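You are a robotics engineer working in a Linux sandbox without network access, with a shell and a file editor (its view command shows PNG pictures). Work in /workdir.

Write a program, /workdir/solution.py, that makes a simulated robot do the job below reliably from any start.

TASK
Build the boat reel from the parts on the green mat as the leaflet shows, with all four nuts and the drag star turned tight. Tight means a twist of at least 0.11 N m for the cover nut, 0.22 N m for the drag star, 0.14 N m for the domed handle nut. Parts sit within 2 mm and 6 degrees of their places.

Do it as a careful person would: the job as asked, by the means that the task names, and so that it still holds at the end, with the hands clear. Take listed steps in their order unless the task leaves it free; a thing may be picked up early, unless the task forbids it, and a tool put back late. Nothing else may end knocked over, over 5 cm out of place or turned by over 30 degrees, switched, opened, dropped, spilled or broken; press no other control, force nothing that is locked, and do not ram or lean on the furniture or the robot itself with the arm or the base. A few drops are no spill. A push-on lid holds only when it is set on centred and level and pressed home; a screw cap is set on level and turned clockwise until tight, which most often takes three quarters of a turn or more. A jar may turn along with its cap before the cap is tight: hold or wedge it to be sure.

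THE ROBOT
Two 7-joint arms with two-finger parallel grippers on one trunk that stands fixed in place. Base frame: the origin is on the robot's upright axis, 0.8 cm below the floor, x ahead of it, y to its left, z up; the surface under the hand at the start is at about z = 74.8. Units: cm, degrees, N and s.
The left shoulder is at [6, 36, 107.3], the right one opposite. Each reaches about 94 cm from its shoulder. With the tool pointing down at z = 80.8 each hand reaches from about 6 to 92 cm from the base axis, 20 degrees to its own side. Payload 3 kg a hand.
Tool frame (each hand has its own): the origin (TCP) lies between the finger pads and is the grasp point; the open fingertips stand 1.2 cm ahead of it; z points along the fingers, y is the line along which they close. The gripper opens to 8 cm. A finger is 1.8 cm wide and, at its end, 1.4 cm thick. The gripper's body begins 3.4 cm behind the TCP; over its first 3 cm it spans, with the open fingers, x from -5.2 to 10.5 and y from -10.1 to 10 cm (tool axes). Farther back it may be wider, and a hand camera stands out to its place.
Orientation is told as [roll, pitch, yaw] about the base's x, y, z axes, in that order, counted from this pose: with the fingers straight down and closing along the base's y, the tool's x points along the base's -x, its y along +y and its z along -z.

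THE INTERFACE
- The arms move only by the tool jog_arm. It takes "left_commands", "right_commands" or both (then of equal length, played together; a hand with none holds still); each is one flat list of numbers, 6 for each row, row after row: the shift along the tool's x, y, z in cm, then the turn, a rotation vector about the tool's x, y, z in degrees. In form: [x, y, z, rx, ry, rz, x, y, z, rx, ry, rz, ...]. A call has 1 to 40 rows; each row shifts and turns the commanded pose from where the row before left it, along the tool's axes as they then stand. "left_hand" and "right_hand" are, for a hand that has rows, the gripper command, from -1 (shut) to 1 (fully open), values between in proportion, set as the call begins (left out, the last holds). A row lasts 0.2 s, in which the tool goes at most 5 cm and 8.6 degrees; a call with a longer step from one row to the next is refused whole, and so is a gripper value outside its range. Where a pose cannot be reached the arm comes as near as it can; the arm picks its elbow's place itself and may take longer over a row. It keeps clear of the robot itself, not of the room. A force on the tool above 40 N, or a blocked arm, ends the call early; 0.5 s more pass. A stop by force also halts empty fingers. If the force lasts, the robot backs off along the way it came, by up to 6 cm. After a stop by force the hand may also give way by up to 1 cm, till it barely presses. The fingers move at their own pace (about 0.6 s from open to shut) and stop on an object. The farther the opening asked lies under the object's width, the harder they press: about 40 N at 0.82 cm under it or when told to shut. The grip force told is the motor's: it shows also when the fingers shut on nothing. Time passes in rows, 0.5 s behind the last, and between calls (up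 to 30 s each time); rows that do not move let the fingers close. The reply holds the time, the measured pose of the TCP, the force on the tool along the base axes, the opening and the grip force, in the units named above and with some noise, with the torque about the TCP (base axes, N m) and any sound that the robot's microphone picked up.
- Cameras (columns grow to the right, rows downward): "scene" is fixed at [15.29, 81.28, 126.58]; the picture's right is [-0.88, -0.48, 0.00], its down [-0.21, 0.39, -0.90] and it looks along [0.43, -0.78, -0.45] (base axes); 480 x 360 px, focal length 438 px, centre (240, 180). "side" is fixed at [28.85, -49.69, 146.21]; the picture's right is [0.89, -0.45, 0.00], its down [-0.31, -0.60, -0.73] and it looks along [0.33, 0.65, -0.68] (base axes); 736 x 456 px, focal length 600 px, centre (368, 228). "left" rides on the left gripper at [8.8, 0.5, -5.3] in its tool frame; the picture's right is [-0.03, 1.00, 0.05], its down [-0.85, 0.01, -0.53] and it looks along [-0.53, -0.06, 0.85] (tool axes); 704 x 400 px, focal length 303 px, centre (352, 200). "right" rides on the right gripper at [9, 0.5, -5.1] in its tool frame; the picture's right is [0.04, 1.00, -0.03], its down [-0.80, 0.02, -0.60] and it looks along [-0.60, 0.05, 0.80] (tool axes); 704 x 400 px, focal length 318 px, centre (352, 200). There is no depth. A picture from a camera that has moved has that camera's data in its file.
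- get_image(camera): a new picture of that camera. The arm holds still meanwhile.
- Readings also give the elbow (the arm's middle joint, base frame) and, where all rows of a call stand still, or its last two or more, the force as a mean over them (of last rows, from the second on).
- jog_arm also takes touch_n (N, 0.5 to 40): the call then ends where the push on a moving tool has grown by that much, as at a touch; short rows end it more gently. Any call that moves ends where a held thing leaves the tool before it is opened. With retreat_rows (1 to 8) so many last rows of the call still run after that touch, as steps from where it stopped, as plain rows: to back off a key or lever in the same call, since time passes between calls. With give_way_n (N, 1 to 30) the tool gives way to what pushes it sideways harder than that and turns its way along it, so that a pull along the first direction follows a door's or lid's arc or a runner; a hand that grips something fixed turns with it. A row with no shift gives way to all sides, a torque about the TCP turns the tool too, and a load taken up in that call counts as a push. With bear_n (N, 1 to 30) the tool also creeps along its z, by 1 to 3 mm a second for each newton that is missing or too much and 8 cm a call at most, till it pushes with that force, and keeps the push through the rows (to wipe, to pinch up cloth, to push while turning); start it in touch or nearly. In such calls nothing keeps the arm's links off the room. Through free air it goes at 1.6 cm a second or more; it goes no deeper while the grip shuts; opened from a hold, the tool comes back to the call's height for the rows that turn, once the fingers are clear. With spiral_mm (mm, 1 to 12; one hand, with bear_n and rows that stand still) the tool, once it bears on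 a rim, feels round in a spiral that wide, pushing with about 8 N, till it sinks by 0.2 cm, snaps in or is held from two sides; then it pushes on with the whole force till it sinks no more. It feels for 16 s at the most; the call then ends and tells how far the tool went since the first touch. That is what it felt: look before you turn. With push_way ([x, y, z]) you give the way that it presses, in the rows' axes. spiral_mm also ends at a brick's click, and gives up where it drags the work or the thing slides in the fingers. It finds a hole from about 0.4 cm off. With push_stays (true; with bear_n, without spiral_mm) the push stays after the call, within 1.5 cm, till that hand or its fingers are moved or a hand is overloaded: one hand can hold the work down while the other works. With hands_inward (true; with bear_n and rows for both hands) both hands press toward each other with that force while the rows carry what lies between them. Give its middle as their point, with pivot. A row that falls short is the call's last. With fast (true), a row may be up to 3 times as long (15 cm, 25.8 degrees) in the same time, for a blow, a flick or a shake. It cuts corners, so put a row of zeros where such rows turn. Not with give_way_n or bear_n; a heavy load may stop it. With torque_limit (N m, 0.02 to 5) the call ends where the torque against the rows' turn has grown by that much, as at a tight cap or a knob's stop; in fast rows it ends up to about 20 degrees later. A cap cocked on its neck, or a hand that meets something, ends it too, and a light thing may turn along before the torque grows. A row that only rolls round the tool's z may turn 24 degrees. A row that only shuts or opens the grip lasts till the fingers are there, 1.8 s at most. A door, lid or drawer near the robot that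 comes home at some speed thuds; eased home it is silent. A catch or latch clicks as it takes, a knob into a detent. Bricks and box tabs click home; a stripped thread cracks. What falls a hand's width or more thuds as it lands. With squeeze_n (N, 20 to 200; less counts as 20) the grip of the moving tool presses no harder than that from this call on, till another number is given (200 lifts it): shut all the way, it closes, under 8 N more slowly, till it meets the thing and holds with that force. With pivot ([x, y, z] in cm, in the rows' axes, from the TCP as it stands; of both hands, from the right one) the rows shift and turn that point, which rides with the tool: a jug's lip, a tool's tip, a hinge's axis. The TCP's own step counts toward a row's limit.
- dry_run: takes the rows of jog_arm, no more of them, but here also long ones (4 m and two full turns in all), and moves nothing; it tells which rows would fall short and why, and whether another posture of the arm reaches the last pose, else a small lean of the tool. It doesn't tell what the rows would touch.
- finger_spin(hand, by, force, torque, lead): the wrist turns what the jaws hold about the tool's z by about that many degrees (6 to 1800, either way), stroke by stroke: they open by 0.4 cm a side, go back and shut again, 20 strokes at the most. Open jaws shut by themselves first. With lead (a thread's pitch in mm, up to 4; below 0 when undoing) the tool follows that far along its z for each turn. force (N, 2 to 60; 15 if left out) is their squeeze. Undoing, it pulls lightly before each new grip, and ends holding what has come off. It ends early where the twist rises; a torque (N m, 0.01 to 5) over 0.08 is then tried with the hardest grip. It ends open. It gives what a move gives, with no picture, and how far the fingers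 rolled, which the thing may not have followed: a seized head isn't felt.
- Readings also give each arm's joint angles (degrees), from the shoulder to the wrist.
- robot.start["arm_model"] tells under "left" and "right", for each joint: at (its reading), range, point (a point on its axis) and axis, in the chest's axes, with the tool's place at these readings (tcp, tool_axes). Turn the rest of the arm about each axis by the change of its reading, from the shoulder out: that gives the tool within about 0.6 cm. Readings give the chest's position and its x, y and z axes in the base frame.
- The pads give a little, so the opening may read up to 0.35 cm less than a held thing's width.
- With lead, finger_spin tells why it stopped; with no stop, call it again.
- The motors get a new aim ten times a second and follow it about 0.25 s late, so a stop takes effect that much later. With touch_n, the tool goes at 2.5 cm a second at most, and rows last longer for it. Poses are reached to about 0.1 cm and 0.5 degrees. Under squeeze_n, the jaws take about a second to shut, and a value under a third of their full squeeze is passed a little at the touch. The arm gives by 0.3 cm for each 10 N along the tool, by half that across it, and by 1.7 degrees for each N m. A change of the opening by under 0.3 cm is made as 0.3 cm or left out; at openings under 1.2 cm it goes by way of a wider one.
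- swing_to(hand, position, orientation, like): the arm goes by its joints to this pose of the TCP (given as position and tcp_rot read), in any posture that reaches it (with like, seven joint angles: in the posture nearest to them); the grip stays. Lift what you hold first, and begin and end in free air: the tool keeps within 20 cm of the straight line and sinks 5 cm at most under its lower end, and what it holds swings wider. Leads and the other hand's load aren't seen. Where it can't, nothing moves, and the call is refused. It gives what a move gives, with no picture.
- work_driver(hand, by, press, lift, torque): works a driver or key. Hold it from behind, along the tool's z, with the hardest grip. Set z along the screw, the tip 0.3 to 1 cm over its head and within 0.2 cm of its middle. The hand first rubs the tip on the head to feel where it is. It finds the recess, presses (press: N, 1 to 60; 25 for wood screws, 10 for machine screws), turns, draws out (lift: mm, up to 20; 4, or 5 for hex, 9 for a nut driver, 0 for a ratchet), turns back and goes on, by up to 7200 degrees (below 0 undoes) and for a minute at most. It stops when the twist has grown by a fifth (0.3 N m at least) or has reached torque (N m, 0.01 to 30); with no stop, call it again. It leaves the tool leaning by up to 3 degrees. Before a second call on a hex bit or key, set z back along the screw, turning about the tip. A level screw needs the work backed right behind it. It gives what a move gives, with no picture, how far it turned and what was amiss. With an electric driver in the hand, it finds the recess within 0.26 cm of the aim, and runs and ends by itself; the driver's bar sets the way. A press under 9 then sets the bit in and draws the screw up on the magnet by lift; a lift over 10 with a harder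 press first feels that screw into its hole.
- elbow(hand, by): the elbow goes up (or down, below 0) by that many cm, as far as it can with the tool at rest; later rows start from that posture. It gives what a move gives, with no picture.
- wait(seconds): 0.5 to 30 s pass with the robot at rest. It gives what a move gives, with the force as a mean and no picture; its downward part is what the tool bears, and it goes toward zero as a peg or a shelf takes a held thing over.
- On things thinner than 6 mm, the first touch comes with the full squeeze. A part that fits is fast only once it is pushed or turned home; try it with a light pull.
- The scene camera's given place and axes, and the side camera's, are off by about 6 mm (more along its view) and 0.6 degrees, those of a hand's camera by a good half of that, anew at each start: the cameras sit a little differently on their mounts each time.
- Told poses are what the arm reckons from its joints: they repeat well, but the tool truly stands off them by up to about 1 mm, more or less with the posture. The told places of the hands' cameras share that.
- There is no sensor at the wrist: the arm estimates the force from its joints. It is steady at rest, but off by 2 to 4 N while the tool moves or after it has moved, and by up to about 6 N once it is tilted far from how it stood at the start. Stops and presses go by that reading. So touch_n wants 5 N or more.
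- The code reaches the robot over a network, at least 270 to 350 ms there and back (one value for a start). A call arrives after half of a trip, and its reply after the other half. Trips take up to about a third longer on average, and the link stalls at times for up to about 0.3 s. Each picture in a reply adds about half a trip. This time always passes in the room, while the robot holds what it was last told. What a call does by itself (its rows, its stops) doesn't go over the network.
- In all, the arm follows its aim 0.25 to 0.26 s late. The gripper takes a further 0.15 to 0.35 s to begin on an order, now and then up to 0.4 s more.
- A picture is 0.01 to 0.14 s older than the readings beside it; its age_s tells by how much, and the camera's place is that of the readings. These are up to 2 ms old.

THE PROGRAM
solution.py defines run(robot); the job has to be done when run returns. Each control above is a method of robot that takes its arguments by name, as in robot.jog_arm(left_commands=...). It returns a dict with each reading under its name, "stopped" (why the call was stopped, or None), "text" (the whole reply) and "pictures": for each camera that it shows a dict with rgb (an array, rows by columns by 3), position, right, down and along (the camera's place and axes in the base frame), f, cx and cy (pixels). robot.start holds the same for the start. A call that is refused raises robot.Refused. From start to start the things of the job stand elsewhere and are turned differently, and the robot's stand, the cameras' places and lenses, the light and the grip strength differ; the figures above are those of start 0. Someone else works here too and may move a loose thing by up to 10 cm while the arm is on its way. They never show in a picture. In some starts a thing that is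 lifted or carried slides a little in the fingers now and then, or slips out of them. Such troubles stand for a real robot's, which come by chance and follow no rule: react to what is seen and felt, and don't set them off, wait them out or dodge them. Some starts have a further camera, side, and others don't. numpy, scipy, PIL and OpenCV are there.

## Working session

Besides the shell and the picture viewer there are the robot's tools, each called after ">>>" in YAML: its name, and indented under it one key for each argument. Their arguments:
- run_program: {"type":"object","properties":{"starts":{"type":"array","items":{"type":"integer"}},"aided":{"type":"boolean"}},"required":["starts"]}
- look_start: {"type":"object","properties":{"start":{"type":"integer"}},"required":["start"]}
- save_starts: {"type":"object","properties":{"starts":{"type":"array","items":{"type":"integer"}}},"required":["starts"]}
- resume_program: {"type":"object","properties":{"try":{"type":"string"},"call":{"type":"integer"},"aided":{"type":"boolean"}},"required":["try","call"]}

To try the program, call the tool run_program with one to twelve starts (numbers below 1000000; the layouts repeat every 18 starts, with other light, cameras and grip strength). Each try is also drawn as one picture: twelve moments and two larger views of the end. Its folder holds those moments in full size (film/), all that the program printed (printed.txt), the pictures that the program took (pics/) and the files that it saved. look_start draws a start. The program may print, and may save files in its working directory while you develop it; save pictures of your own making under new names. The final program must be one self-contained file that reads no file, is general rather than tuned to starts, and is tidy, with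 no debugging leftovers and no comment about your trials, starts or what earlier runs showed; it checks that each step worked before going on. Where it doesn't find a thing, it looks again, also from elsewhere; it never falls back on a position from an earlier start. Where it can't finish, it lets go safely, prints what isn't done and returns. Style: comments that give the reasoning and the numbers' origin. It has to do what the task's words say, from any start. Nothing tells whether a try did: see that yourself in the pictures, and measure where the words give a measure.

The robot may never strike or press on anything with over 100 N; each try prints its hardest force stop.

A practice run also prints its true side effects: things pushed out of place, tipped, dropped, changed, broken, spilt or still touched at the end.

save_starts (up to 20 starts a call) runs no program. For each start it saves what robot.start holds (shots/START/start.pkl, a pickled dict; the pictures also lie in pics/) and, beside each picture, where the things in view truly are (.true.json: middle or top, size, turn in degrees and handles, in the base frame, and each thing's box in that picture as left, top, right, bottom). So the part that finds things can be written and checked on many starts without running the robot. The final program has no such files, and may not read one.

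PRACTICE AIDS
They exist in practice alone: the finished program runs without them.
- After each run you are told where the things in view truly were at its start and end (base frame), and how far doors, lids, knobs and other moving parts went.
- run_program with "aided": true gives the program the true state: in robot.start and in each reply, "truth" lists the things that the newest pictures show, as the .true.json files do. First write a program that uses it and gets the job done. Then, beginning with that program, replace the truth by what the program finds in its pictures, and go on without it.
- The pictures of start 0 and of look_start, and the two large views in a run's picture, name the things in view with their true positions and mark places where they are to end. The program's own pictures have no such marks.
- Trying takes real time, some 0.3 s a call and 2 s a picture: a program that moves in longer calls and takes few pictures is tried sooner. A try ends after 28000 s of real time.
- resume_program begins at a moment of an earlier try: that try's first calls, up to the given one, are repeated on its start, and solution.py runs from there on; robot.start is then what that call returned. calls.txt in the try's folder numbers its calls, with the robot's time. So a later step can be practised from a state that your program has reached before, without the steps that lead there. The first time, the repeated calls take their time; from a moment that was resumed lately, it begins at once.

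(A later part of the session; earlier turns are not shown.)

```bash
cd /workdir; cat src/37_finding.py src/40_arm.py
```

```text
# ---------------------------------------------------------------- finding things on the table

def balance(camera, views, frame):
    """Sets the camera's white from the stand's grey base and the mat round it."""
    base = frame.point([(x, y, 0.52) for x in np.arange(-5, 7, 0.5) for y in (-5.6, 5.6)])
    mat = frame.pose([heading(angle) * r for angle in range(0, 360, 6) for r in (10, 12, 14)])
    camera.white = np.zeros(3)
    grey, green = (np.median(np.vstack([view.tints(view.visible(points, [frame])) for view in views]), axis=0)
                   for points in (base, mat))
    camera.white = np.array([*grey[:2], green[2]])


class Ground:
    """A map of the table: where the bare green mat was seen, how far each place is off the mat, and
    what has changed since the first survey."""
    CELL, HALF = 0.25, 55

    def __init__(self, frame, views):
        self.corner, self.level = frame.pose.p[:2] - self.HALF, frame.pose.p[2]
        self.points = raster([*self.corner, self.level], 2 * self.HALF, self.CELL)
        self.green = np.zeros(self.points.shape[:2], np.float32)
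        self.changed = np.zeros_like(self.green)
        self.before = [(view.pose.p, self.shades(view)) for view in views]
        self.update(views)
        mat = np.argwhere((self.room > 0.6) & (norm(self.points - frame.pose.p) < 42))[:, ::-1].astype(np.int32)
        if len(mat) * self.CELL ** 2 < 300:
            raise Failed('the green mat was not found')
        corners = np.rint(cv2.boxPoints(cv2.minAreaRect(mat))).astype(np.int32)
        inside = cv2.fillConvexPoly(np.zeros(self.green.shape, np.uint8), corners, 1)
        off_mat = ndimage.distance_transform_edt(1 - inside) - ndimage.distance_transform_edt(inside)
        self.off_mat = (off_mat * self.CELL).astype(np.float32)

    def update(self, views):
        """Each place gets the share of the views that see it green; those from straight above count most."""
        total, green = np.full_like(self.green, 1e-3), self.green * 1e-3
        for view in views:
            weight = view.shows(self.points) * np.exp(-(norm(self.points[..., :2] - view.pose.p[:2]) / 13) ** 2)
            total += weight
            green += weight * (view.unlike(self.points, 'mat') < 3)
        self.green = green / total
        self.room = (ndimage.distance_transform_edt(self.green > 0.4) * self.CELL).astype(np.float32)

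    def shades(self, view):
        """How bright each place is against the 6 cm round it, which leaves out the exposure and most shadows."""
        grey = sample(view.smooth, view.project(self.points)).mean(2)
        shades = np.log((grey + 15) / (cv2.medianBlur(np.rint(grey).astype(np.uint8), 25) + 15.0))
        return np.where(view.shows(self.points), shades, np.nan).astype(np.float16)

    def compare(self, views):
        """Notes where the views differ from the first ones that were taken from the same places."""
        total, changed = np.full_like(self.green, 0.5), np.zeros_like(self.green)
        for view, (eye, before) in itertools.product(views, self.before):
            if norm(view.pose.p - eye) < 2:
                now, shifts = self.shades(view), itertools.product((-1, 0, 1), repeat=2)  # they may lie a cell apart
                steps = np.array([now - np.roll(before, shift, (0, 1)) for shift in shifts], np.float32)
                step = np.maximum(steps.min(0), -steps.max(0))
                total += np.isfinite(step)
                changed += step > 0.06
        self.changed = changed / total * (self.off_mat < 25)

    def has_changed(self, point):
        return sample(self.changed, ((point + grid(1, 0.25))[:, :2] - self.corner) / self.CELL).mean() > 0.1

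    def beyond(self, points):
        """How far the points are outside the mat's edge; below 0 on it."""
        return sample(self.off_mat, (points[..., :2] - self.corner) / self.CELL)

    def free(self, points):
        """How far the points are from the nearest place that is not bare mat."""
        return sample(self.room, (points[..., :2] - self.corner) / self.CELL)

    def under(self, bodies):
        """Which places lie under these bodies or right beside them."""
        mask = np.zeros(self.green.shape, np.uint8)
        for body in bodies:
            hull = cv2.convexHull(np.rint((body.skin[:, :2] - self.corner) / self.CELL).astype(np.int32))
            cv2.fillConvexPoly(mask, hull, 1)
            cv2.polylines(mask, [hull], True, 1, 3)
        return mask > 0

    def spots(self, radius, known, boards):
        """Places where something of about that size, and not a known body, covers the mat, or has
        turned up on a board or off the mat; the likeliest first."""
        covered = (1 - self.green) * np.maximum((self.off_mat < 0) & ~self.under(boards), self.changed) * ~self.under(known)
        width = 0.6 * radius / self.CELL
        blob = cv2.GaussianBlur(covered, (0, 0), width) - 1.5 * cv2.GaussianBlur(covered, (0, 0), 2.5 * width)
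        peaks = (blob >= cv2.dilate(blob, np.ones((7, 7)))) & (blob > 0.1)
        return self.points[peaks][np.argsort(-blob[peaks])]


def raised_points(views, ground):
    """Marks that stand above the table beside the mat, each placed by two views."""
    sift, found, points = cv2.SIFT_create(600), [], [np.zeros((0, 3))]
    for view in views:
        keys, looks = sift.detectAndCompute(cv2.cvtColor(view.rgb, cv2.COLOR_RGB2GRAY), view.clear)
        if len(keys) > 2:
            found.append((view.pose.p, view.rays([key.pt for key in keys]), looks))
    for (a, rays_a, looks_a), (b, rays_b, looks_b) in itertools.combinations(found, 2):
        pairs = [(m.queryIdx, m.trainIdx) for m, second in cv2.BFMatcher().knnMatch(looks_a, looks_b, k=2)
                 if m.distance < 0.75 * second.distance]
        if pairs:
            u, v = rays_a[[i for i, _ in pairs]], rays_b[[j for _, j in pairs]]
            across = np.cross(u, v)
            depth = (np.cross(b - a, v) * across).sum(1) / np.maximum(norm(across), 1e-6) ** 2
            meet = (norm(across) > 0.15) & (abs(unit(across) @ (b - a)) < 0.3) & (depth > 8) & (depth < 60)
            points.append((a + u * depth[:, None])[meet])
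    points = np.unique(np.round(np.vstack(points), 1), axis=0)
    return points[(points[:, 2] > ground.level + 1.5) & (ground.beyond(points) > 0)]


def find_leaflets(views, ground):
    """The leaflets are printed boards, 31 cm tall, that lean back by 31 degrees: planes through many marks."""
    points, boards = raised_points(views, ground), []
    while len(points) >= 15:
        planes = []
        for yaw in range(-45, 46):
            axes = about_z(yaw) @ turn([0, 31, 0])
            depths = np.sort(points @ axes[:, 0])
            counts = np.searchsorted(depths, depths + 0.6) - np.arange(len(depths))
            planes.append((counts.max(), yaw, depths[counts.argmax()] + 0.3, axes))
        count, _, depth, axes = max(planes)
        if count < 15:
            break
        local = points @ axes
        low, high = np.percentile(local[abs(local[:, 0] - depth) < 0.3], [2, 98], axis=0)
        foot = axes @ (depth, 0, (ground.level - depth * axes[2, 0]) / axes[2, 2])
        board = Body(Shape([Block((0, low[1] - 5, 0), (3, high[1] + 5, 33))]), Pose(foot, axes))  # 5 cm of blank margin
        edge = board.point(spaced((0, low[1], 0), (0, high[1], 0), 1))
        if ground.beyond(edge).min() > -1.5 and min((high - low)[1:]) > 5:
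            boards.append(board)
        points = points[abs(local[:, 0] - depth) > 2]
    return boards


def nearest_views(views, points, others, most=3):
    """The nearest views that show nearly all of the points."""
    views = sorted(views, key=lambda view: norm(view.pose.p - points[0]))
    return list(itertools.islice((view for view in views if len(view.visible(points, others)) > 0.7 * len(points)), most))


def find_boards(views, frame, a, b):
    """The board whose pegs are at these two places, as a list of one; empty if there is none."""
    origin = [*(a + b)[:2] / 2, frame.pose.p[2]]
    views = nearest_views(views, np.array([origin, a, b]), [frame]) or views
    boards = [refine(Body(BOARD, Pose(origin, about_z(azimuth(way))), frame.scale), views, [frame], spin=3, reaches=(5, 3, 2))
              for way in (a - b, b - a)]
    debug('boards', [round(match(board, views, [frame]), 2) for board in boards])  #DBG
    return [board for board in boards if match(board, views, [frame]) > 0.5]


def side_match(body, view, others):
    """Seen from the side, the rims alone would fit any straight edge; so here the edges along the part's
    axis count as much as those across it."""
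    uv, normal = view.trace(body, body.edges(view, others))
    across = abs(normal @ unit(view.project(body.point(UP)) - view.project(body.pose.p))) > 0.7
    scores = view.agreement(uv, normal, 1.0)
    return np.mean([scores[some].sum() / (some.sum() + 2) for some in (across, ~across)])


def likeness(kind, body, views, others):
    """How well the body's edges and colour fit: about 0.8 where the part is, under 0.4 elsewhere."""
    sideways = 30 < body.pose.tilt < 150
    edges = np.mean([side_match(body, view, others) for view in views]) if sideways else match(body, views, others)
    if body.shape is kind.fallen:  # its sides are darker than its top, and mirror the mat; the bearing's are steel
        colour = 'gold' if kind.colour == 'gold' else 'steel'
        unlike = np.concatenate([view.unlike(view.visible(body.skin, others), colour, [2, 2, 9]) for view in views])
    else:
        unlike = np.concatenate([view.unlike(view.visible(body.point(kind.paint), [body, *others]), kind.colour)
                                 for view in views])
    off_colour = np.percentile(unlike, 35) if len(unlike) > 5 else 0
    sharpness = 0.7 if kind is RATCHET else 1.0  # its teeth are too fine for the pixels
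    return edges / sharpness - np.clip(0.08 * (off_colour - 2.5), 0, 0.5)


def evidence(kind, body, views, others):
    """How much of the pictures' edges the part explains in this pose, less what it wrongly foretells. Unlike
    the likeness, this tells whether a nut stands on its foot or on its head."""
    whole, total = Body(kind.fallen, body.pose, body.scale), 0.0
    for view in views:
        own = refine(whole, [view], others, reaches=(1.5,))
        total += (view.agreement(*view.trace(own, own.edges(view, others)), 0.6) - 0.25).sum()
    return total


def toothed(body, view):
    """Near 1 if 14 teeth show round the top's rim: this tells the pinion from the sleeve and the nuts."""
    rim = body.point([heading(angle) * 0.79 + body.shape.bound.z1 * UP for angle in np.arange(112) * 360 / 112])
    waves = abs(np.fft.rfft(view.tints(rim)[:, 2])) ** 2
    return waves[14] / waves[8:21].sum()


def fitted(kind, body, views, others, rise, lean, **options):
    """Fits a loose part to the views. On its side it has one tilt to rest at, and can only swivel."""
    if body.shape is kind.fallen and body.pose.tilt < 150:
        return refine(body, views, others, rise, swivel=10, **options)
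    return refine(body, views, others, rise, lean, kind.spin, **options)


def examined(kind, body, views, others, lean):
    """(likeness, body) after a fit to the views."""
    body = fitted(kind, body, views, others, 0.3, lean)
    # Each posture of the arm puts its view up to a millimetre off.
    alone = [refine(body, [view], others, reaches=(2, 1.5)) for view in views]
    score = np.mean([likeness(kind, own, [view], others) - max(0, norm(own.pose.p - body.pose.p) - 0.1)
                     for own, view in zip(alone, views)]) - 0.1 * (len(views) < 2)
    if kind in (PINION, SLEEVE, NUT) and body.shape is kind.shape:
        teeth = max(toothed(own, view) for own, view in zip(alone, views))
        score -= np.clip((0.5 - teeth) * (1 if kind is PINION else -1), 0, 0.3)
    return score, body


def level_finds(kind, feet, plans, frame, others):
    """(likeness, body) for the places where the part may stand level, its foot at one of these heights."""
    scale, seeds, finds = frame.scale, [], []
    for plan, foot in itertools.product(plans, feet):
        for score, mark in plan.circles(frame.pose.p[2] + (foot + kind.mark[2]) * scale, np.array(kind.radii) * scale, 0.2):
            if np.percentile(plan.view.unlike(mark + (kind.paint - kind.mark) * scale, kind.colour), 35) < 4:
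                seeds.append((score, mark))
    seeds.sort(key=lambda seed: -seed[0])
    turns = kind.turns() + [R @ about_z(180) for R in kind.turns() if kind is HANDLE]
    while seeds and len(finds) < 14:
        mark = seeds[0][1]
        seeds = [seed for seed in seeds if norm(seed[1] - mark) > 0.7]
        views = nearest_views([plan.view for plan in plans], mark + (kind.paint - kind.mark) * scale, [frame])
        if views:
            bodies = [Body(kind.shape, Pose(mark - R @ kind.mark * scale, R), scale) for R in turns]
            finds.append(examined(kind, scan(bodies, views, grid(0.3, 0.1))[1], views, others, 3))
            if finds[-1][0] > 0.6:  # the seeds for other heights of the same thing lie close by
                seeds = [seed for seed in seeds if norm(seed[1] - mark) > 1.5]
    return finds


def tilted_finds(kind, spot, views, frame, others):
    """(likeness, body) of the part near the spot: standing or leaning, and in each of its fallen poses."""
    views, finds = nearest_views(views, spot + grid(1, 1, [1]), [frame, *others], 4), []
    wide = kind.radius > 1.2  # a small part does not stay leaning on another
    poses = [(kind.shape, (0, 20, 40) if wide else [0])] + [(kind.fallen, [tilt]) for tilt in kind.falls]
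    for shape, tilts in poses if views else ():
        bodies = []
        for tilt in tilts:
            ways = np.linspace(0, 360, int(1 + (24 + 4 * kind.radius) * math.sin(math.radians(tilt))), endpoint=False)
            for way, spin in itertools.product(ways, kind.turns(min(30, (kind.period or 6) / 6, 70 / kind.radius))):
                body = Body(shape, Pose(R=about_z(way) @ turn([tilt, 0, 0]) @ spin), frame.scale)
                if not 80 < tilt < 100 or abs(body.pose.R[2, 0]) < 0.01:  # on its side, the handle lies along the table
                    bodies.append(body.at(body.pose.moved(spot - (*body.middle[:2], body.skin[:, 2].min()))))
        reach, lean = 0.7 + 0.5 * kind.radius, 10 if wide else 0
        body = scan(bodies, views, grid(reach, reach / 9, (0, 0.5, 1.1)), others, 1.5)[1]
        finds.append(examined(kind, fitted(kind, body, views, others, 0.3, lean, reaches=(5, 4)), views, others, lean))
    return finds


# ---------------------------------------------------------------- one arm

DOWN = np.diag([-1.0, 1.0, -1.0])  # tool axes at roll = pitch = yaw = 0
STILL = [0.0] * 6
# Lengths from robot.start["arm_model"]: shoulder to elbow, elbow to wrist, and from the wrist
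# to the TCP along and across the tool; the forearm's roll axis is 12.1 degrees off its length.
UPPER_ARM, FOREARM, WRIST_ALONG, WRIST_ACROSS, FOREARM_SKEW = 32.66, 39.28, 20.7, 8.8, 12.1


def tool_axes(yaw, tilt=0.0):
    """Fingers down, turned by yaw, then tilted about the closing line toward the camera's side."""
    return about_z(yaw) @ DOWN @ turn([0, tilt, 0])


class Arm:
    """Moves one arm to poses in the base frame and keeps its latest readings."""

    def __init__(self, robot, name):
        self.robot, self.name, self.side = robot, name, 1 if name == 'left' else -1
        self.shoulder = np.add(robot.start['chest position'], robot.start['arm_model'][name]['point'][0])
        self.roll_range = robot.start['arm_model'][name]['range'][6]
        self.read(robot.start)
        self.aim = self.pose  # the commanded pose, from which jog_arm counts
        picture = robot.start['pictures'].get(name) or self.picture()
        self.camera = Camera(self.pose.inverse() * told_pose(picture))
        self.load = None  # the held part's body, in the tool frame
        self.frame = None  # the reel's frame as this arm's camera places it

    def read(self, reply):
        def own(key):
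            return np.array(reply[f'{self.name}_{key}'], float)

        R = Rotation.from_euler('xyz', own('tcp_rot'), degrees=True).as_matrix() @ DOWN
        self.pose, self.force, self.torque = Pose(own('position'), R), own('force'), own('ft_torque')
        self.opening, self.grip_force = float(own('gripper_width')), float(own('grip_force'))
        self.joints, self.elbow = own('joint angles'), own('elbow')
        return reply

    def picture(self):
        return self.robot.get_image(camera=self.name)['pictures'][self.name]

    def look(self):
        return View(self.picture(), self.camera, self.opening)

    def posture(self, tool):
        """With the elbow up: the wrist's place, its bend (joint 6) and its roll (joint 7)."""
        z, forearm = tool.R[:, 2], unit((tool.p - self.shoulder) * (1, 1, 0))
        for _ in range(5):
            out = unit(forearm - z * (forearm @ z))
            wrist = tool.p - WRIST_ALONG * z - WRIST_ACROSS * out
            reach, line = norm(wrist - self.shoulder), unit(wrist - self.shoulder)
            cosine = (reach ** 2 + FOREARM ** 2 - UPPER_ARM ** 2) / (2 * reach * FOREARM)
            dip = math.acos(np.clip(cosine, -1, 1)) + math.radians(FOREARM_SKEW)
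            forearm = unit(forearm + 3 * (line * math.cos(dip) - unit(UP - line * line[2]) * math.sin(dip)))
        bend = math.degrees(math.acos(np.clip(forearm @ z, -1, 1))) * np.sign(np.cross(z, out) @ np.cross(line, UP))
        roll = -self.side * math.degrees(math.atan2(out @ tool.R[:, 1], -out @ tool.R[:, 0]))
        middle = np.mean(self.roll_range)
        return wrist, bend, middle + wrap(roll - middle)

    def spare(self, tool):
        """How far the pose keeps off the arm's limits: 0 just within them, 1 at ease."""
        wrist, bend, roll = self.posture(tool)
        return min(UPPER_ARM + FOREARM - 0.5 - norm(wrist - self.shoulder), (norm((wrist - self.shoulder)[:2]) - 21) / 2,
                   (bend - 6) / 4, 166 - bend, (roll - self.roll_range[0] - 6) / 6, (self.roll_range[1] - 6 - roll) / 6)

    def strain(self, tool):
        """A cost that grows toward the arm's limits."""
        spare = self.spare(tool)
        return 1.5 / spare if spare > 0.1 else np.inf

    def between(self, a, b, step=4.0, twist=7.5):
        """Poses from a (not included) to b, rolling the way round that joint 7 allows."""
        lean = rotvec_of(swing(a.R[:, 2], b.R[:, 2]))
        expected = (self.side * (self.posture(a)[2] - self.posture(b)[2])
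                    + azimuth(a.p - self.shoulder) - azimuth(b.p - self.shoulder))
        roll = expected + wrap(rotvec_of((turn(lean) @ a.R).T @ b.R)[2] - expected)
        n = max(1, math.ceil(max(norm(b.p - a.p) / step, math.hypot(norm(lean), roll) / twist)))
        return [Pose(a.p + (b.p - a.p) * t, turn(lean * t) @ a.R @ about_z(roll * t))
                for t in np.arange(1, n + 1) / n]

    def jog(self, rows, opening=None, **options):
        if opening is not None:
            options[self.name + '_hand'] = float(np.clip(opening / 4 - 1, -1, 1))
        options[self.name + '_commands'] = [float(x) for row in rows for x in row]
        return self.read(self.robot.jog_arm(**options))

    def follow(self, poses, rest=0, **options):
        """Runs through the poses, then rests for some rows. False if it stopped or fell short."""
        poses = list(poses) + [poses[-1]] * rest
        for first in range(0, len(poses), 40):
            rows = []
            for pose in poses[first:first + 40]:
                # jog_arm keeps two decimals; what a row loses by that is made up in the next.
                step = self.aim.inverse() * pose
                rows.append(np.round([*step.p, *rotvec_of(step.R)], 2))
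                self.aim = self.aim * Pose(rows[-1][:3], turn(rows[-1][3:]))
            reply = self.jog(rows, **options)
            miss = self.aim.inverse() * self.pose
            if reply['stopped'] or 'out of reach' in reply['text'] or norm(miss.p) > 1.2:
                self.aim = self.pose
                if 'left the tool' in reply['text']:
                    self.jog([STILL] * 3)  # once the fingers stand, their opening tells
                    self.check_load()
                return False
        return True

    def go(self, goal, step=4.0, **options):
        return self.follow(self.between(self.aim, goal, step), **options)

    def shift(self, way, step=4.0, **options):
        return self.go(self.aim.moved(way), step, **options)

    def corrected(self, goal):
        """The aim for a goal, allowing for how far friction leaves the tool behind its aim."""
        return Pose(self.aim.p + goal.p - self.pose.p, goal.R @ self.pose.R.T @ self.aim.R)

    def steer(self, goal, step=1.0, **options):
        return self.go(self.corrected(goal), step, **options)

    def grip(self, opening):
        """Sets the opening and waits till the fingers stand."""
        self.jog([STILL] * 3, opening=opening)
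        for _ in range(5):
            before = self.opening
            if abs(before - opening) < 0.1 or (opening == 0 and self.grip_force > 20):
                break
            self.jog([STILL] * 2)
            if abs(self.opening - before) < 0.03:
                break

    def spiral(self, force, width):
        """Lets the arm feel round for the hole under the held part, and push it in with that force."""
        self.jog([STILL] * 5, bear_n=force, spiral_mm=10 * width, push_way=[float(x) for x in -UP @ self.aim.R])
        self.aim = self.pose

    def check_load(self):
        if self.load and self.opening < 0.3:
            self.load = None
            raise Lost('it slipped out of the fingers')

    def lift_elbow(self):
        """The elbow drifts sideways as the arm works; poses repeat best with it on top."""
        across = unit(np.cross(UP, self.posture(self.pose)[0] - self.shoulder))
        if abs((self.elbow - self.shoulder) @ across) > 7:
            try:
                self.read(self.robot.elbow(hand=self.name, by=15))
            except self.robot.Refused:
                pass
```

```bash
cd /workdir; cat src/50_bench.py src/60_parts.py
```

```text
# ---------------------------------------------------------------- the bench

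class Bench:
    """What is known to stand on the table, and moves that keep clear of it."""

    def __init__(self, robot):
        self.robot = robot
        self.arms = [Arm(robot, 'left'), Arm(robot, 'right')]
        self.active = None
        self.frame = None
        self.ground = None
        self.first_views = []  # the pictures that the cameras were calibrated from
        self.leaflets = []
        self.boards = []
        self.parts = kit()
        self.fallen = set()  # the kinds of which a part has slipped from the fingers
        self.misses = []  # places where a part was thought to be, and was not
        self.move = None  # the Move under way

    @property
    def level(self):
        return self.frame.pose.p[2]

    def bodies(self, but=()):
        return [self.frame, *self.leaflets, *(p.body for p in self.parts if p.body and p not in but)]

    def gap(self, points, but=()):
        """The least distance from the points to anything known on the table."""
        return min(body.gap(points) for body in self.bodies(but) + self.boards)

    def wrist_gap(self, arm, tool):
        """The room under the wrist, which comes low when the hand points away from the robot. It is
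        taken for a slab, 10 cm thick and 22 cm wide, that reaches 12 cm back from joint 6."""
        wrist = arm.posture(tool)[0]
        if wrist[2] > self.level + 25:
            return FAR
        ahead = unit(wrist - arm.shoulder)
        aside = unit(np.cross(UP, ahead))
        points = np.vstack([body.skin for body in self.bodies() if body not in self.leaflets])
        points = (points - wrist) @ np.array([ahead, aside, np.cross(ahead, aside)]).T
        return min(norm(points - np.clip(points, (-12, -6, 0), (0, 6, 0))).min(), wrist[2] - self.level - BOARD.bound.z1) - 5

    def is_free(self, arm, tool, margin):
        """Whether the hand can pass this pose at speed."""
        points = tool(np.vstack([HOUSING[::3], finger_points(arm.opening)[::4], *([arm.load.skin] if arm.load else [])]))
        if self.ground:
            # A loose part may have been moved anywhere on the mat. Off it stand the neighbours' things.
            beyond = self.ground.beyond(points)
            loose = max([BOARD.bound.z1] + [p.kind.height * p.body.scale for p in self.parts if p.body and not p.done])
            floor = np.where(beyond > 1, np.minimum(11 + beyond, 24), loose)
        else:
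            # Nothing on the mat is taller than the frame; the leaflet leans away from 16 cm behind that.
            floor = np.clip((self.frame.local(points)[:, 0] - 16) / math.tan(math.radians(31)), 11.5, 27)
        return ((points[:, 2] - floor).min() > self.level + margin
                and self.gap(points) > margin and self.wrist_gap(arm, tool) > margin)

    def route(self, arm, goal):
        """The lowest free way to the goal: straight, or up, across and down."""
        start, stops = arm.aim, []
        # A part that slips comes to less harm the lower it is carried, so it is raised only near its goal.
        for rise, share in itertools.product(np.arange(0, goal.p[2] - start.p[2] - 2) if arm.load else (), (1, 0.6, 0.4, 0.2)):
            low = Pose(start.p + share * (goal.p - start.p) * (1, 1, 0) + rise * UP, goal.R)
            if self.is_free(arm, low, 1.6):
                stops.append([start, start.moved(rise * UP), low, low.moved((goal.p - low.p) * UP), goal])
        stops.append([start, goal])
        for z in np.arange(min(start.p[2], goal.p[2]) + 2, self.level + 36, 2.0):
            stops.append([start] + [end.moved(UP * (z - end.p[2])) for end in (start, goal) if z > end.p[2]] + [goal])
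        # Where the way would stretch or fold the arm too far, pass a pose in mid reach.
        way = unit(unit((start.p - arm.shoulder) * (1, 1, 0)) + unit((goal.p - arm.shoulder) * (1, 1, 0)))
        roll = (arm.posture(start)[2] + arm.posture(goal)[2]) / 2
        middle = Pose([*(arm.shoulder + 55 * way)[:2], self.level + 28], tool_axes(azimuth(way) + arm.side * roll))
        stops += [[start, start.moved(UP * rise), middle, goal.moved(UP * rise), goal] for rise in (0, 5, 10, 15, 20)]
        for corners in stops:
            legs = [arm.between(a, b) for a, b in zip(corners, corners[1:])]
            if not all(arm.spare(pose) > min(0, arm.spare(start) - 0.1) for leg in legs for pose in leg):
                continue
            # Straight up from the start and down to the goal was checked when these were chosen.
            across = [pose for a, b in zip(corners, corners[1:]) if norm((a.p - b.p)[:2]) + norm(a.R - b.R).sum() > 0.01
                      for pose in [a] + arm.between(a, b, 2.0)]
            if all(self.is_free(arm, pose, 1.6) for pose in across):
                return [pose for leg in legs for pose in leg + leg[-1:]]
        return None

    def travel(self, arm, goal):
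        for _ in range(3):
            poses = self.route(arm, goal)
            if poses is None:
                break
            arrived = arm.follow(poses, rest=1)
            arm.check_load()
            arm.lift_elbow()
            if arrived:
                return
        raise Failed(f'the {arm.name} hand found no way')

    def park(self, arm):
        way = arm.side * 35
        self.travel(arm, Pose([*(arm.shoulder + 42 * heading(way))[:2], self.level + 34], tool_axes(way)))

    def use(self, arm):
        """Parks the other arm out to its own side, and calibrates this one's camera at first use."""
        if arm is not self.active:
            self.park(self.arms[arm is self.arms[0]])
            self.active = arm
        if arm.frame is None:
            self.calibrate(arm)
        for part in self.parts:
            if part.done:
                part.body = part.body.at(arm.frame.pose * self.frame.pose.inverse() * part.body.pose)
        self.frame = arm.frame

    def locate_frame(self):
        """Looks from where the hands start, and if need be from high above the table's middle."""
        level = 74.0  # the surface's told height is 74.8, give or take a centimetre or two
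        found = [find_frame(arm.look(), level) for arm in self.arms]
        for x, arm in itertools.product((58, 46, 68), self.arms):
            if max(score for score, _ in found) > 0.5:
                break
            arm.go(Pose((x, 18 * arm.side, level + 36), tool_axes(0, 20)), rest=1)
            found.append(find_frame(arm.look(), level))
        score, frame = max(found, key=lambda f: f[0])
        if score < 0.5:
            raise Failed('the frame was not found')
        self.frame = frame

    def overhead(self, arm, eyes):
        """Tool poses, all turned alike, that put the camera at these places looking down, or as
        much nearer to the shoulder, or higher, as the reach and the things on the table demand."""
        way, now = azimuth(eyes[0] - arm.shoulder), arm.posture(arm.aim)[2]
        rolls = sorted((-180, -135, -90, -45, 0, 45, 90), key=lambda roll: abs(roll - now) + roll % 180)
        shifts = [0 * UP] + [far * off for far in range(2, 24, 2) for off in (-heading(way), UP - heading(way) / 2)]
        for shift, tilt, roll in itertools.product(shifts, (32, 22, 10), rolls):
            axes = tool_axes(way + arm.side * roll, tilt)
            poses = [Pose(eye + shift - axes @ arm.camera.mount.p, axes) for eye in eyes]
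            if all(arm.spare(pose) > 1 and self.is_free(arm, pose, 2.0) for pose in poses):
                return poses
        return []

    def calibrate(self, arm):
        """Takes pictures of the frame from five places, each with another opening of the fingers."""
        ahead = unit((self.frame.pose.p - arm.shoulder) * (1, 1, 0))
        axes = np.array([ahead, np.cross(UP, ahead), UP])
        eyes = self.frame.pose.p + np.array([(0, 0, 36), (-2, 10, 27), (4, 0, 26), (-2, -10, 27), (-5, 0, 24)]) @ axes
        views = []
        for pose, opening in zip(self.overhead(arm, eyes), (0.5, 2.0, 4.0, 6.0, 8.0)):
            self.travel(arm, pose)
            arm.grip(opening)
            views.append(arm.look())
        if not views:
            raise Failed(f'the {arm.name} camera cannot be brought over the frame')
        self.frame = arm.frame = calibrated(arm.camera, views, self.frame)
        balance(arm.camera, views, arm.frame)
        self.first_views += views

    def look_down(self, eyes):
        """Pictures from above these places, each taken by the arm whose shoulder is nearer."""
        views = []
        for arm in sorted(self.arms, key=lambda arm: arm is not self.active):
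            for eye in eyes:
                if arm is min(self.arms, key=lambda arm: norm(eye - arm.shoulder)):
                    self.use(arm)
                    for pose in self.overhead(arm, [eye]):
                        self.travel(arm, pose)
                        views.append(arm.look())
        return views

    def survey(self):
        """Pictures of the whole mat, from a ring of places round the frame."""
        self.use(self.active or self.arms[0])
        ring = [(10, 0), (10, 22), (-3, 22), (-16, 22), (-16, 0), (-16, -22), (-3, -22), (10, -22)]
        return self.look_down([self.frame.pose([x, y, 26]) for x, y in ring])


# ---------------------------------------------------------------- the parts and their places

SEAT_YAWS = {BRIDGE: [0], COVER: [0], HANDLE: [-90, 90]}  # the handle's slot fits the flats of the shaft
SEATED = 0.3  # heights are known to about 0.15 cm, and what could stop a part short is at least 0.4 cm higher


class Part:
    """One part of the kit. seat: its place in the frame's axes. entry: the height in those axes at
    which its foot first meets what guides it."""

    def __init__(self, kind, at, z, entry, thread=None):
        self.kind, self.seat, self.entry, self.thread = kind, np.array([*at, z]), entry, thread
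        self.body = None  # where it is; None while that is not known, or while it is held
        self.last_seen = None
        self.blocked = []  # tool poses that met something unknown on the way down to it
        self.done = False

    def release(self, tips):
        """The height to which the hand lowers it. Over the drive shaft the palm would meet the shaft's tip
        with the fingertips at 10.4, so a ring is let go well down the shaft and slides the rest."""
        if self.thread:
            return self.thread.start
        return max(self.seat[2], 10.95 - tips) if tuple(self.seat[:2]) == SHAFT else self.seat[2]

    def pose_on(self, frame, yaw, z):
        return Pose(frame.point([*self.seat[:2], z]), frame.pose.R @ about_z(yaw))

    def seated(self, frame, yaw):
        return Body(self.kind.shape, self.pose_on(frame, yaw, self.seat[2]), frame.scale)


class Thread:
    """start: height at which it takes. pitch in cm. torque: the twist that counts as tight, in N m."""

    def __init__(self, start, pitch, torque):
        self.start, self.pitch, self.torque = start, pitch, torque


def kit():
    """The parts in the leaflet's order. Each seat's height is the sum of what lies under it."""
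    middle, post_tips, shaft_tip = (0, 0), 11.5, 15.0
    return [Part(BEARING, middle, 2.35, 2.72), Part(SPOOL, middle, 2.55, 3.35), Part(BRIDGE, middle, 7.6, post_tips),
            Part(RATCHET, SHAFT, 8.0, shaft_tip), Part(PINION, middle, 8.0, 9.65), Part(GEAR, SHAFT, 8.4, shaft_tip),
            Part(DISC, SHAFT, 9.4, shaft_tip), Part(PLATE, SHAFT, 9.6, shaft_tip), Part(COVER, middle, 8.0, shaft_tip),
            *(Part(NUT, post, 10.6, post_tips, Thread(11.1, 0.08, 0.11)) for post in POSTS),
            Part(SLEEVE, SHAFT, 10.5, shaft_tip), Part(STAR, SHAFT, 12.2, shaft_tip, Thread(12.65, 0.1, 0.22)),
            Part(HANDLE, SHAFT, 13.4, shaft_tip), Part(CAP, SHAFT, 14.0, shaft_tip, Thread(14.5, 0.08, 0.14))]


def find_parts(bench, views, least=0.5):
    """Looks in the views for each part whose place is not known."""
    frame, ground = bench.frame, bench.ground
    plans = [Plan(view, bench.level + 1.2, view.pose.p, 22, 0.09) for view in views]

    def missing():
        return {part.kind: part for part in bench.parts[::-1] if part.body is None}

    def standing(kind):
        # The two flat rings come on pegs 2 cm high; a small part may lie on something 1 cm thick.
        feet = [0, 1, 2] if kind in (RATCHET, DISC) else [0, 1] if kind.radius < 3 else [0.1]
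        if kind in bench.fallen:  # it may lie on the side plate, or on the topmost wide part of the reel
            feet.append(max([2.3] + [p.seat[2] + p.kind.mark[2] for p in bench.parts if p.done and p.kind.radii[0] > 3]))
        return level_finds(kind, feet, plans, frame, bench.bodies())

    def is_new(kind, point):
        # What has lain off the mat all along is a neighbour's.
        return ((ground.beyond(point) < (2 if kind in bench.fallen else 9) or ground.has_changed(point))
                and all(body.gap(point[None]) > 0.05 and norm((body.middle - point)[:2]) > 0.7 for body in bench.bodies()))

    def take(finds, least):
        finds = [(kind, score - 0.1 * sum(norm(body.middle - miss) < 1.5 for miss in bench.misses), body) for kind, score, body in finds]
        # The neighbours' kits have parts that look much the same, so those on the mat come first.
        finds.sort(key=lambda f: 0.02 * np.clip(ground.beyond(f[2].middle), 0, 9) - f[1])
        for kind, score, body in finds:
            if kind in missing() and score > least and is_new(kind, body.middle):
                debug('found', kind, score, body)  #DBG
                missing()[kind].body = body if body.pose.tilt > 10 else body.at(Pose(body.pose.p, about_z(body.pose.yaw)))

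    take([(kind, *find) for kind in missing() if kind not in bench.fallen for find in standing(kind)], 0.6)
    for kind in missing():  # what is left may be half hidden by another part, lean on something, or have fallen over
        finds = sorted((find for find in standing(kind) if is_new(kind, find[1].middle)), key=lambda find: -find[0])
        spots = [np.array([*body.middle[:2], bench.level]) for _, body in finds[:4]]
        spots += [spot for spot in ground.spots(kind.radius, bench.bodies(), bench.boards)
                  if all(norm(spot - old) > 0.7 for old in spots)][:5]
        for spot, tilts in itertools.product(spots, [(0, 20, 40), *zip(FALLEN.get(kind, []))]):
            finds.append(tilted_find(kind, tilts, spot, views, frame, bench.bodies()))
        debug('candidates', kind, finds)  #DBG
        # A fit that floats over the table is less likely than one that rests on it.
        take([(kind, score - 0.3 * np.clip(abs(body.skin[:, 2].min() - bench.level) - 0.25, 0, 0.3), body)
              for score, body in finds if body], least)


def take_stock(bench):
    """Maps the table and finds all loose parts afresh."""
    views = bench.survey()
    if bench.ground is None:
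        bench.ground = Ground(bench.frame, views + bench.first_views)
        bench.leaflets = find_leaflets(views + bench.first_views, bench.ground)
        views += bench.first_views[1::7]  # two of them show what stands close to the frame
        bench.first_views = []
    else:
        bench.ground.update(views)
        bench.ground.compare(views)
    for part in bench.parts:
        if not part.done:
            part.body = None
    find_parts(bench, views)
    rings = [part.body for part in bench.parts if part.kind in (RATCHET, DISC)]
    if all(rings) and not bench.boards:
        bench.boards = find_boards(views, bench.frame, *(ring.pose.p for ring in rings))


def over_place(bench, part, frame, views):
    """Fits the part on its seat or above it. Returns its likeness, its height over the seat and its body."""
    kind, others = part.kind, bench.bodies([part])
    seated = [part.seated(frame, yaw) for yaw in SEAT_YAWS.get(kind, range(0, kind.period or 1, 3))]
    body = scan(seated, views, np.outer(np.arange(-0.2, part.entry - part.seat[2], 0.05), UP), others)[1]
    body = refine(body, views, others, lean=3, spin=kind.spin)
    found = likeness(kind, body, views, others), frame.local(body.pose.p)[2] - part.seat[2], body
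    debug('placed', part, views, found)  #DBG
    return found


def look_at_place(bench, part):
    """The best of over_place in pictures from three sides of the reel."""
    found, riders = [(0.0, 0.0, None)], [p.body for p in bench.parts if p.done]
    frame, eye = bench.frame, bench.frame.point([0, 0, 27])
    for view in bench.look_down([eye + 8 * heading(way) for way in (90, 180, 270)]):
        found.append(over_place(bench, part, refine(frame, [view], spin=1, riders=riders), [view]))
    return max(found, key=lambda f: f[0])


def look_round(bench, place, least):
    views = bench.look_down([np.array([*place[:2], bench.level + 23]) + 7 * heading(way) for way in (60, 180, 300)])
    bench.ground.update(views)
    find_parts(bench, views, least)


def search_for(bench, part):
    """Looks for a part round the place where it was last seen, on the reel, over the whole mat, and
    at last wherever something unknown lies."""
    if part.last_seen is not None:
        look_round(bench, part.last_seen, 0.6)
    if part.body is None and part.kind in bench.fallen:
        score, rise, body = look_at_place(bench, part)
        if score > 0.45:
            part.body, part.done = body, rise < SEATED and not part.thread
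    if part.body is None:
        take_stock(bench)
    for spot in bench.ground.spots(part.kind.radius, bench.bodies(), bench.boards)[:3]:
        if part.body is None:
            look_round(bench, spot, 0.45)
    if part.body is None:
        raise Failed('it was not found')
```

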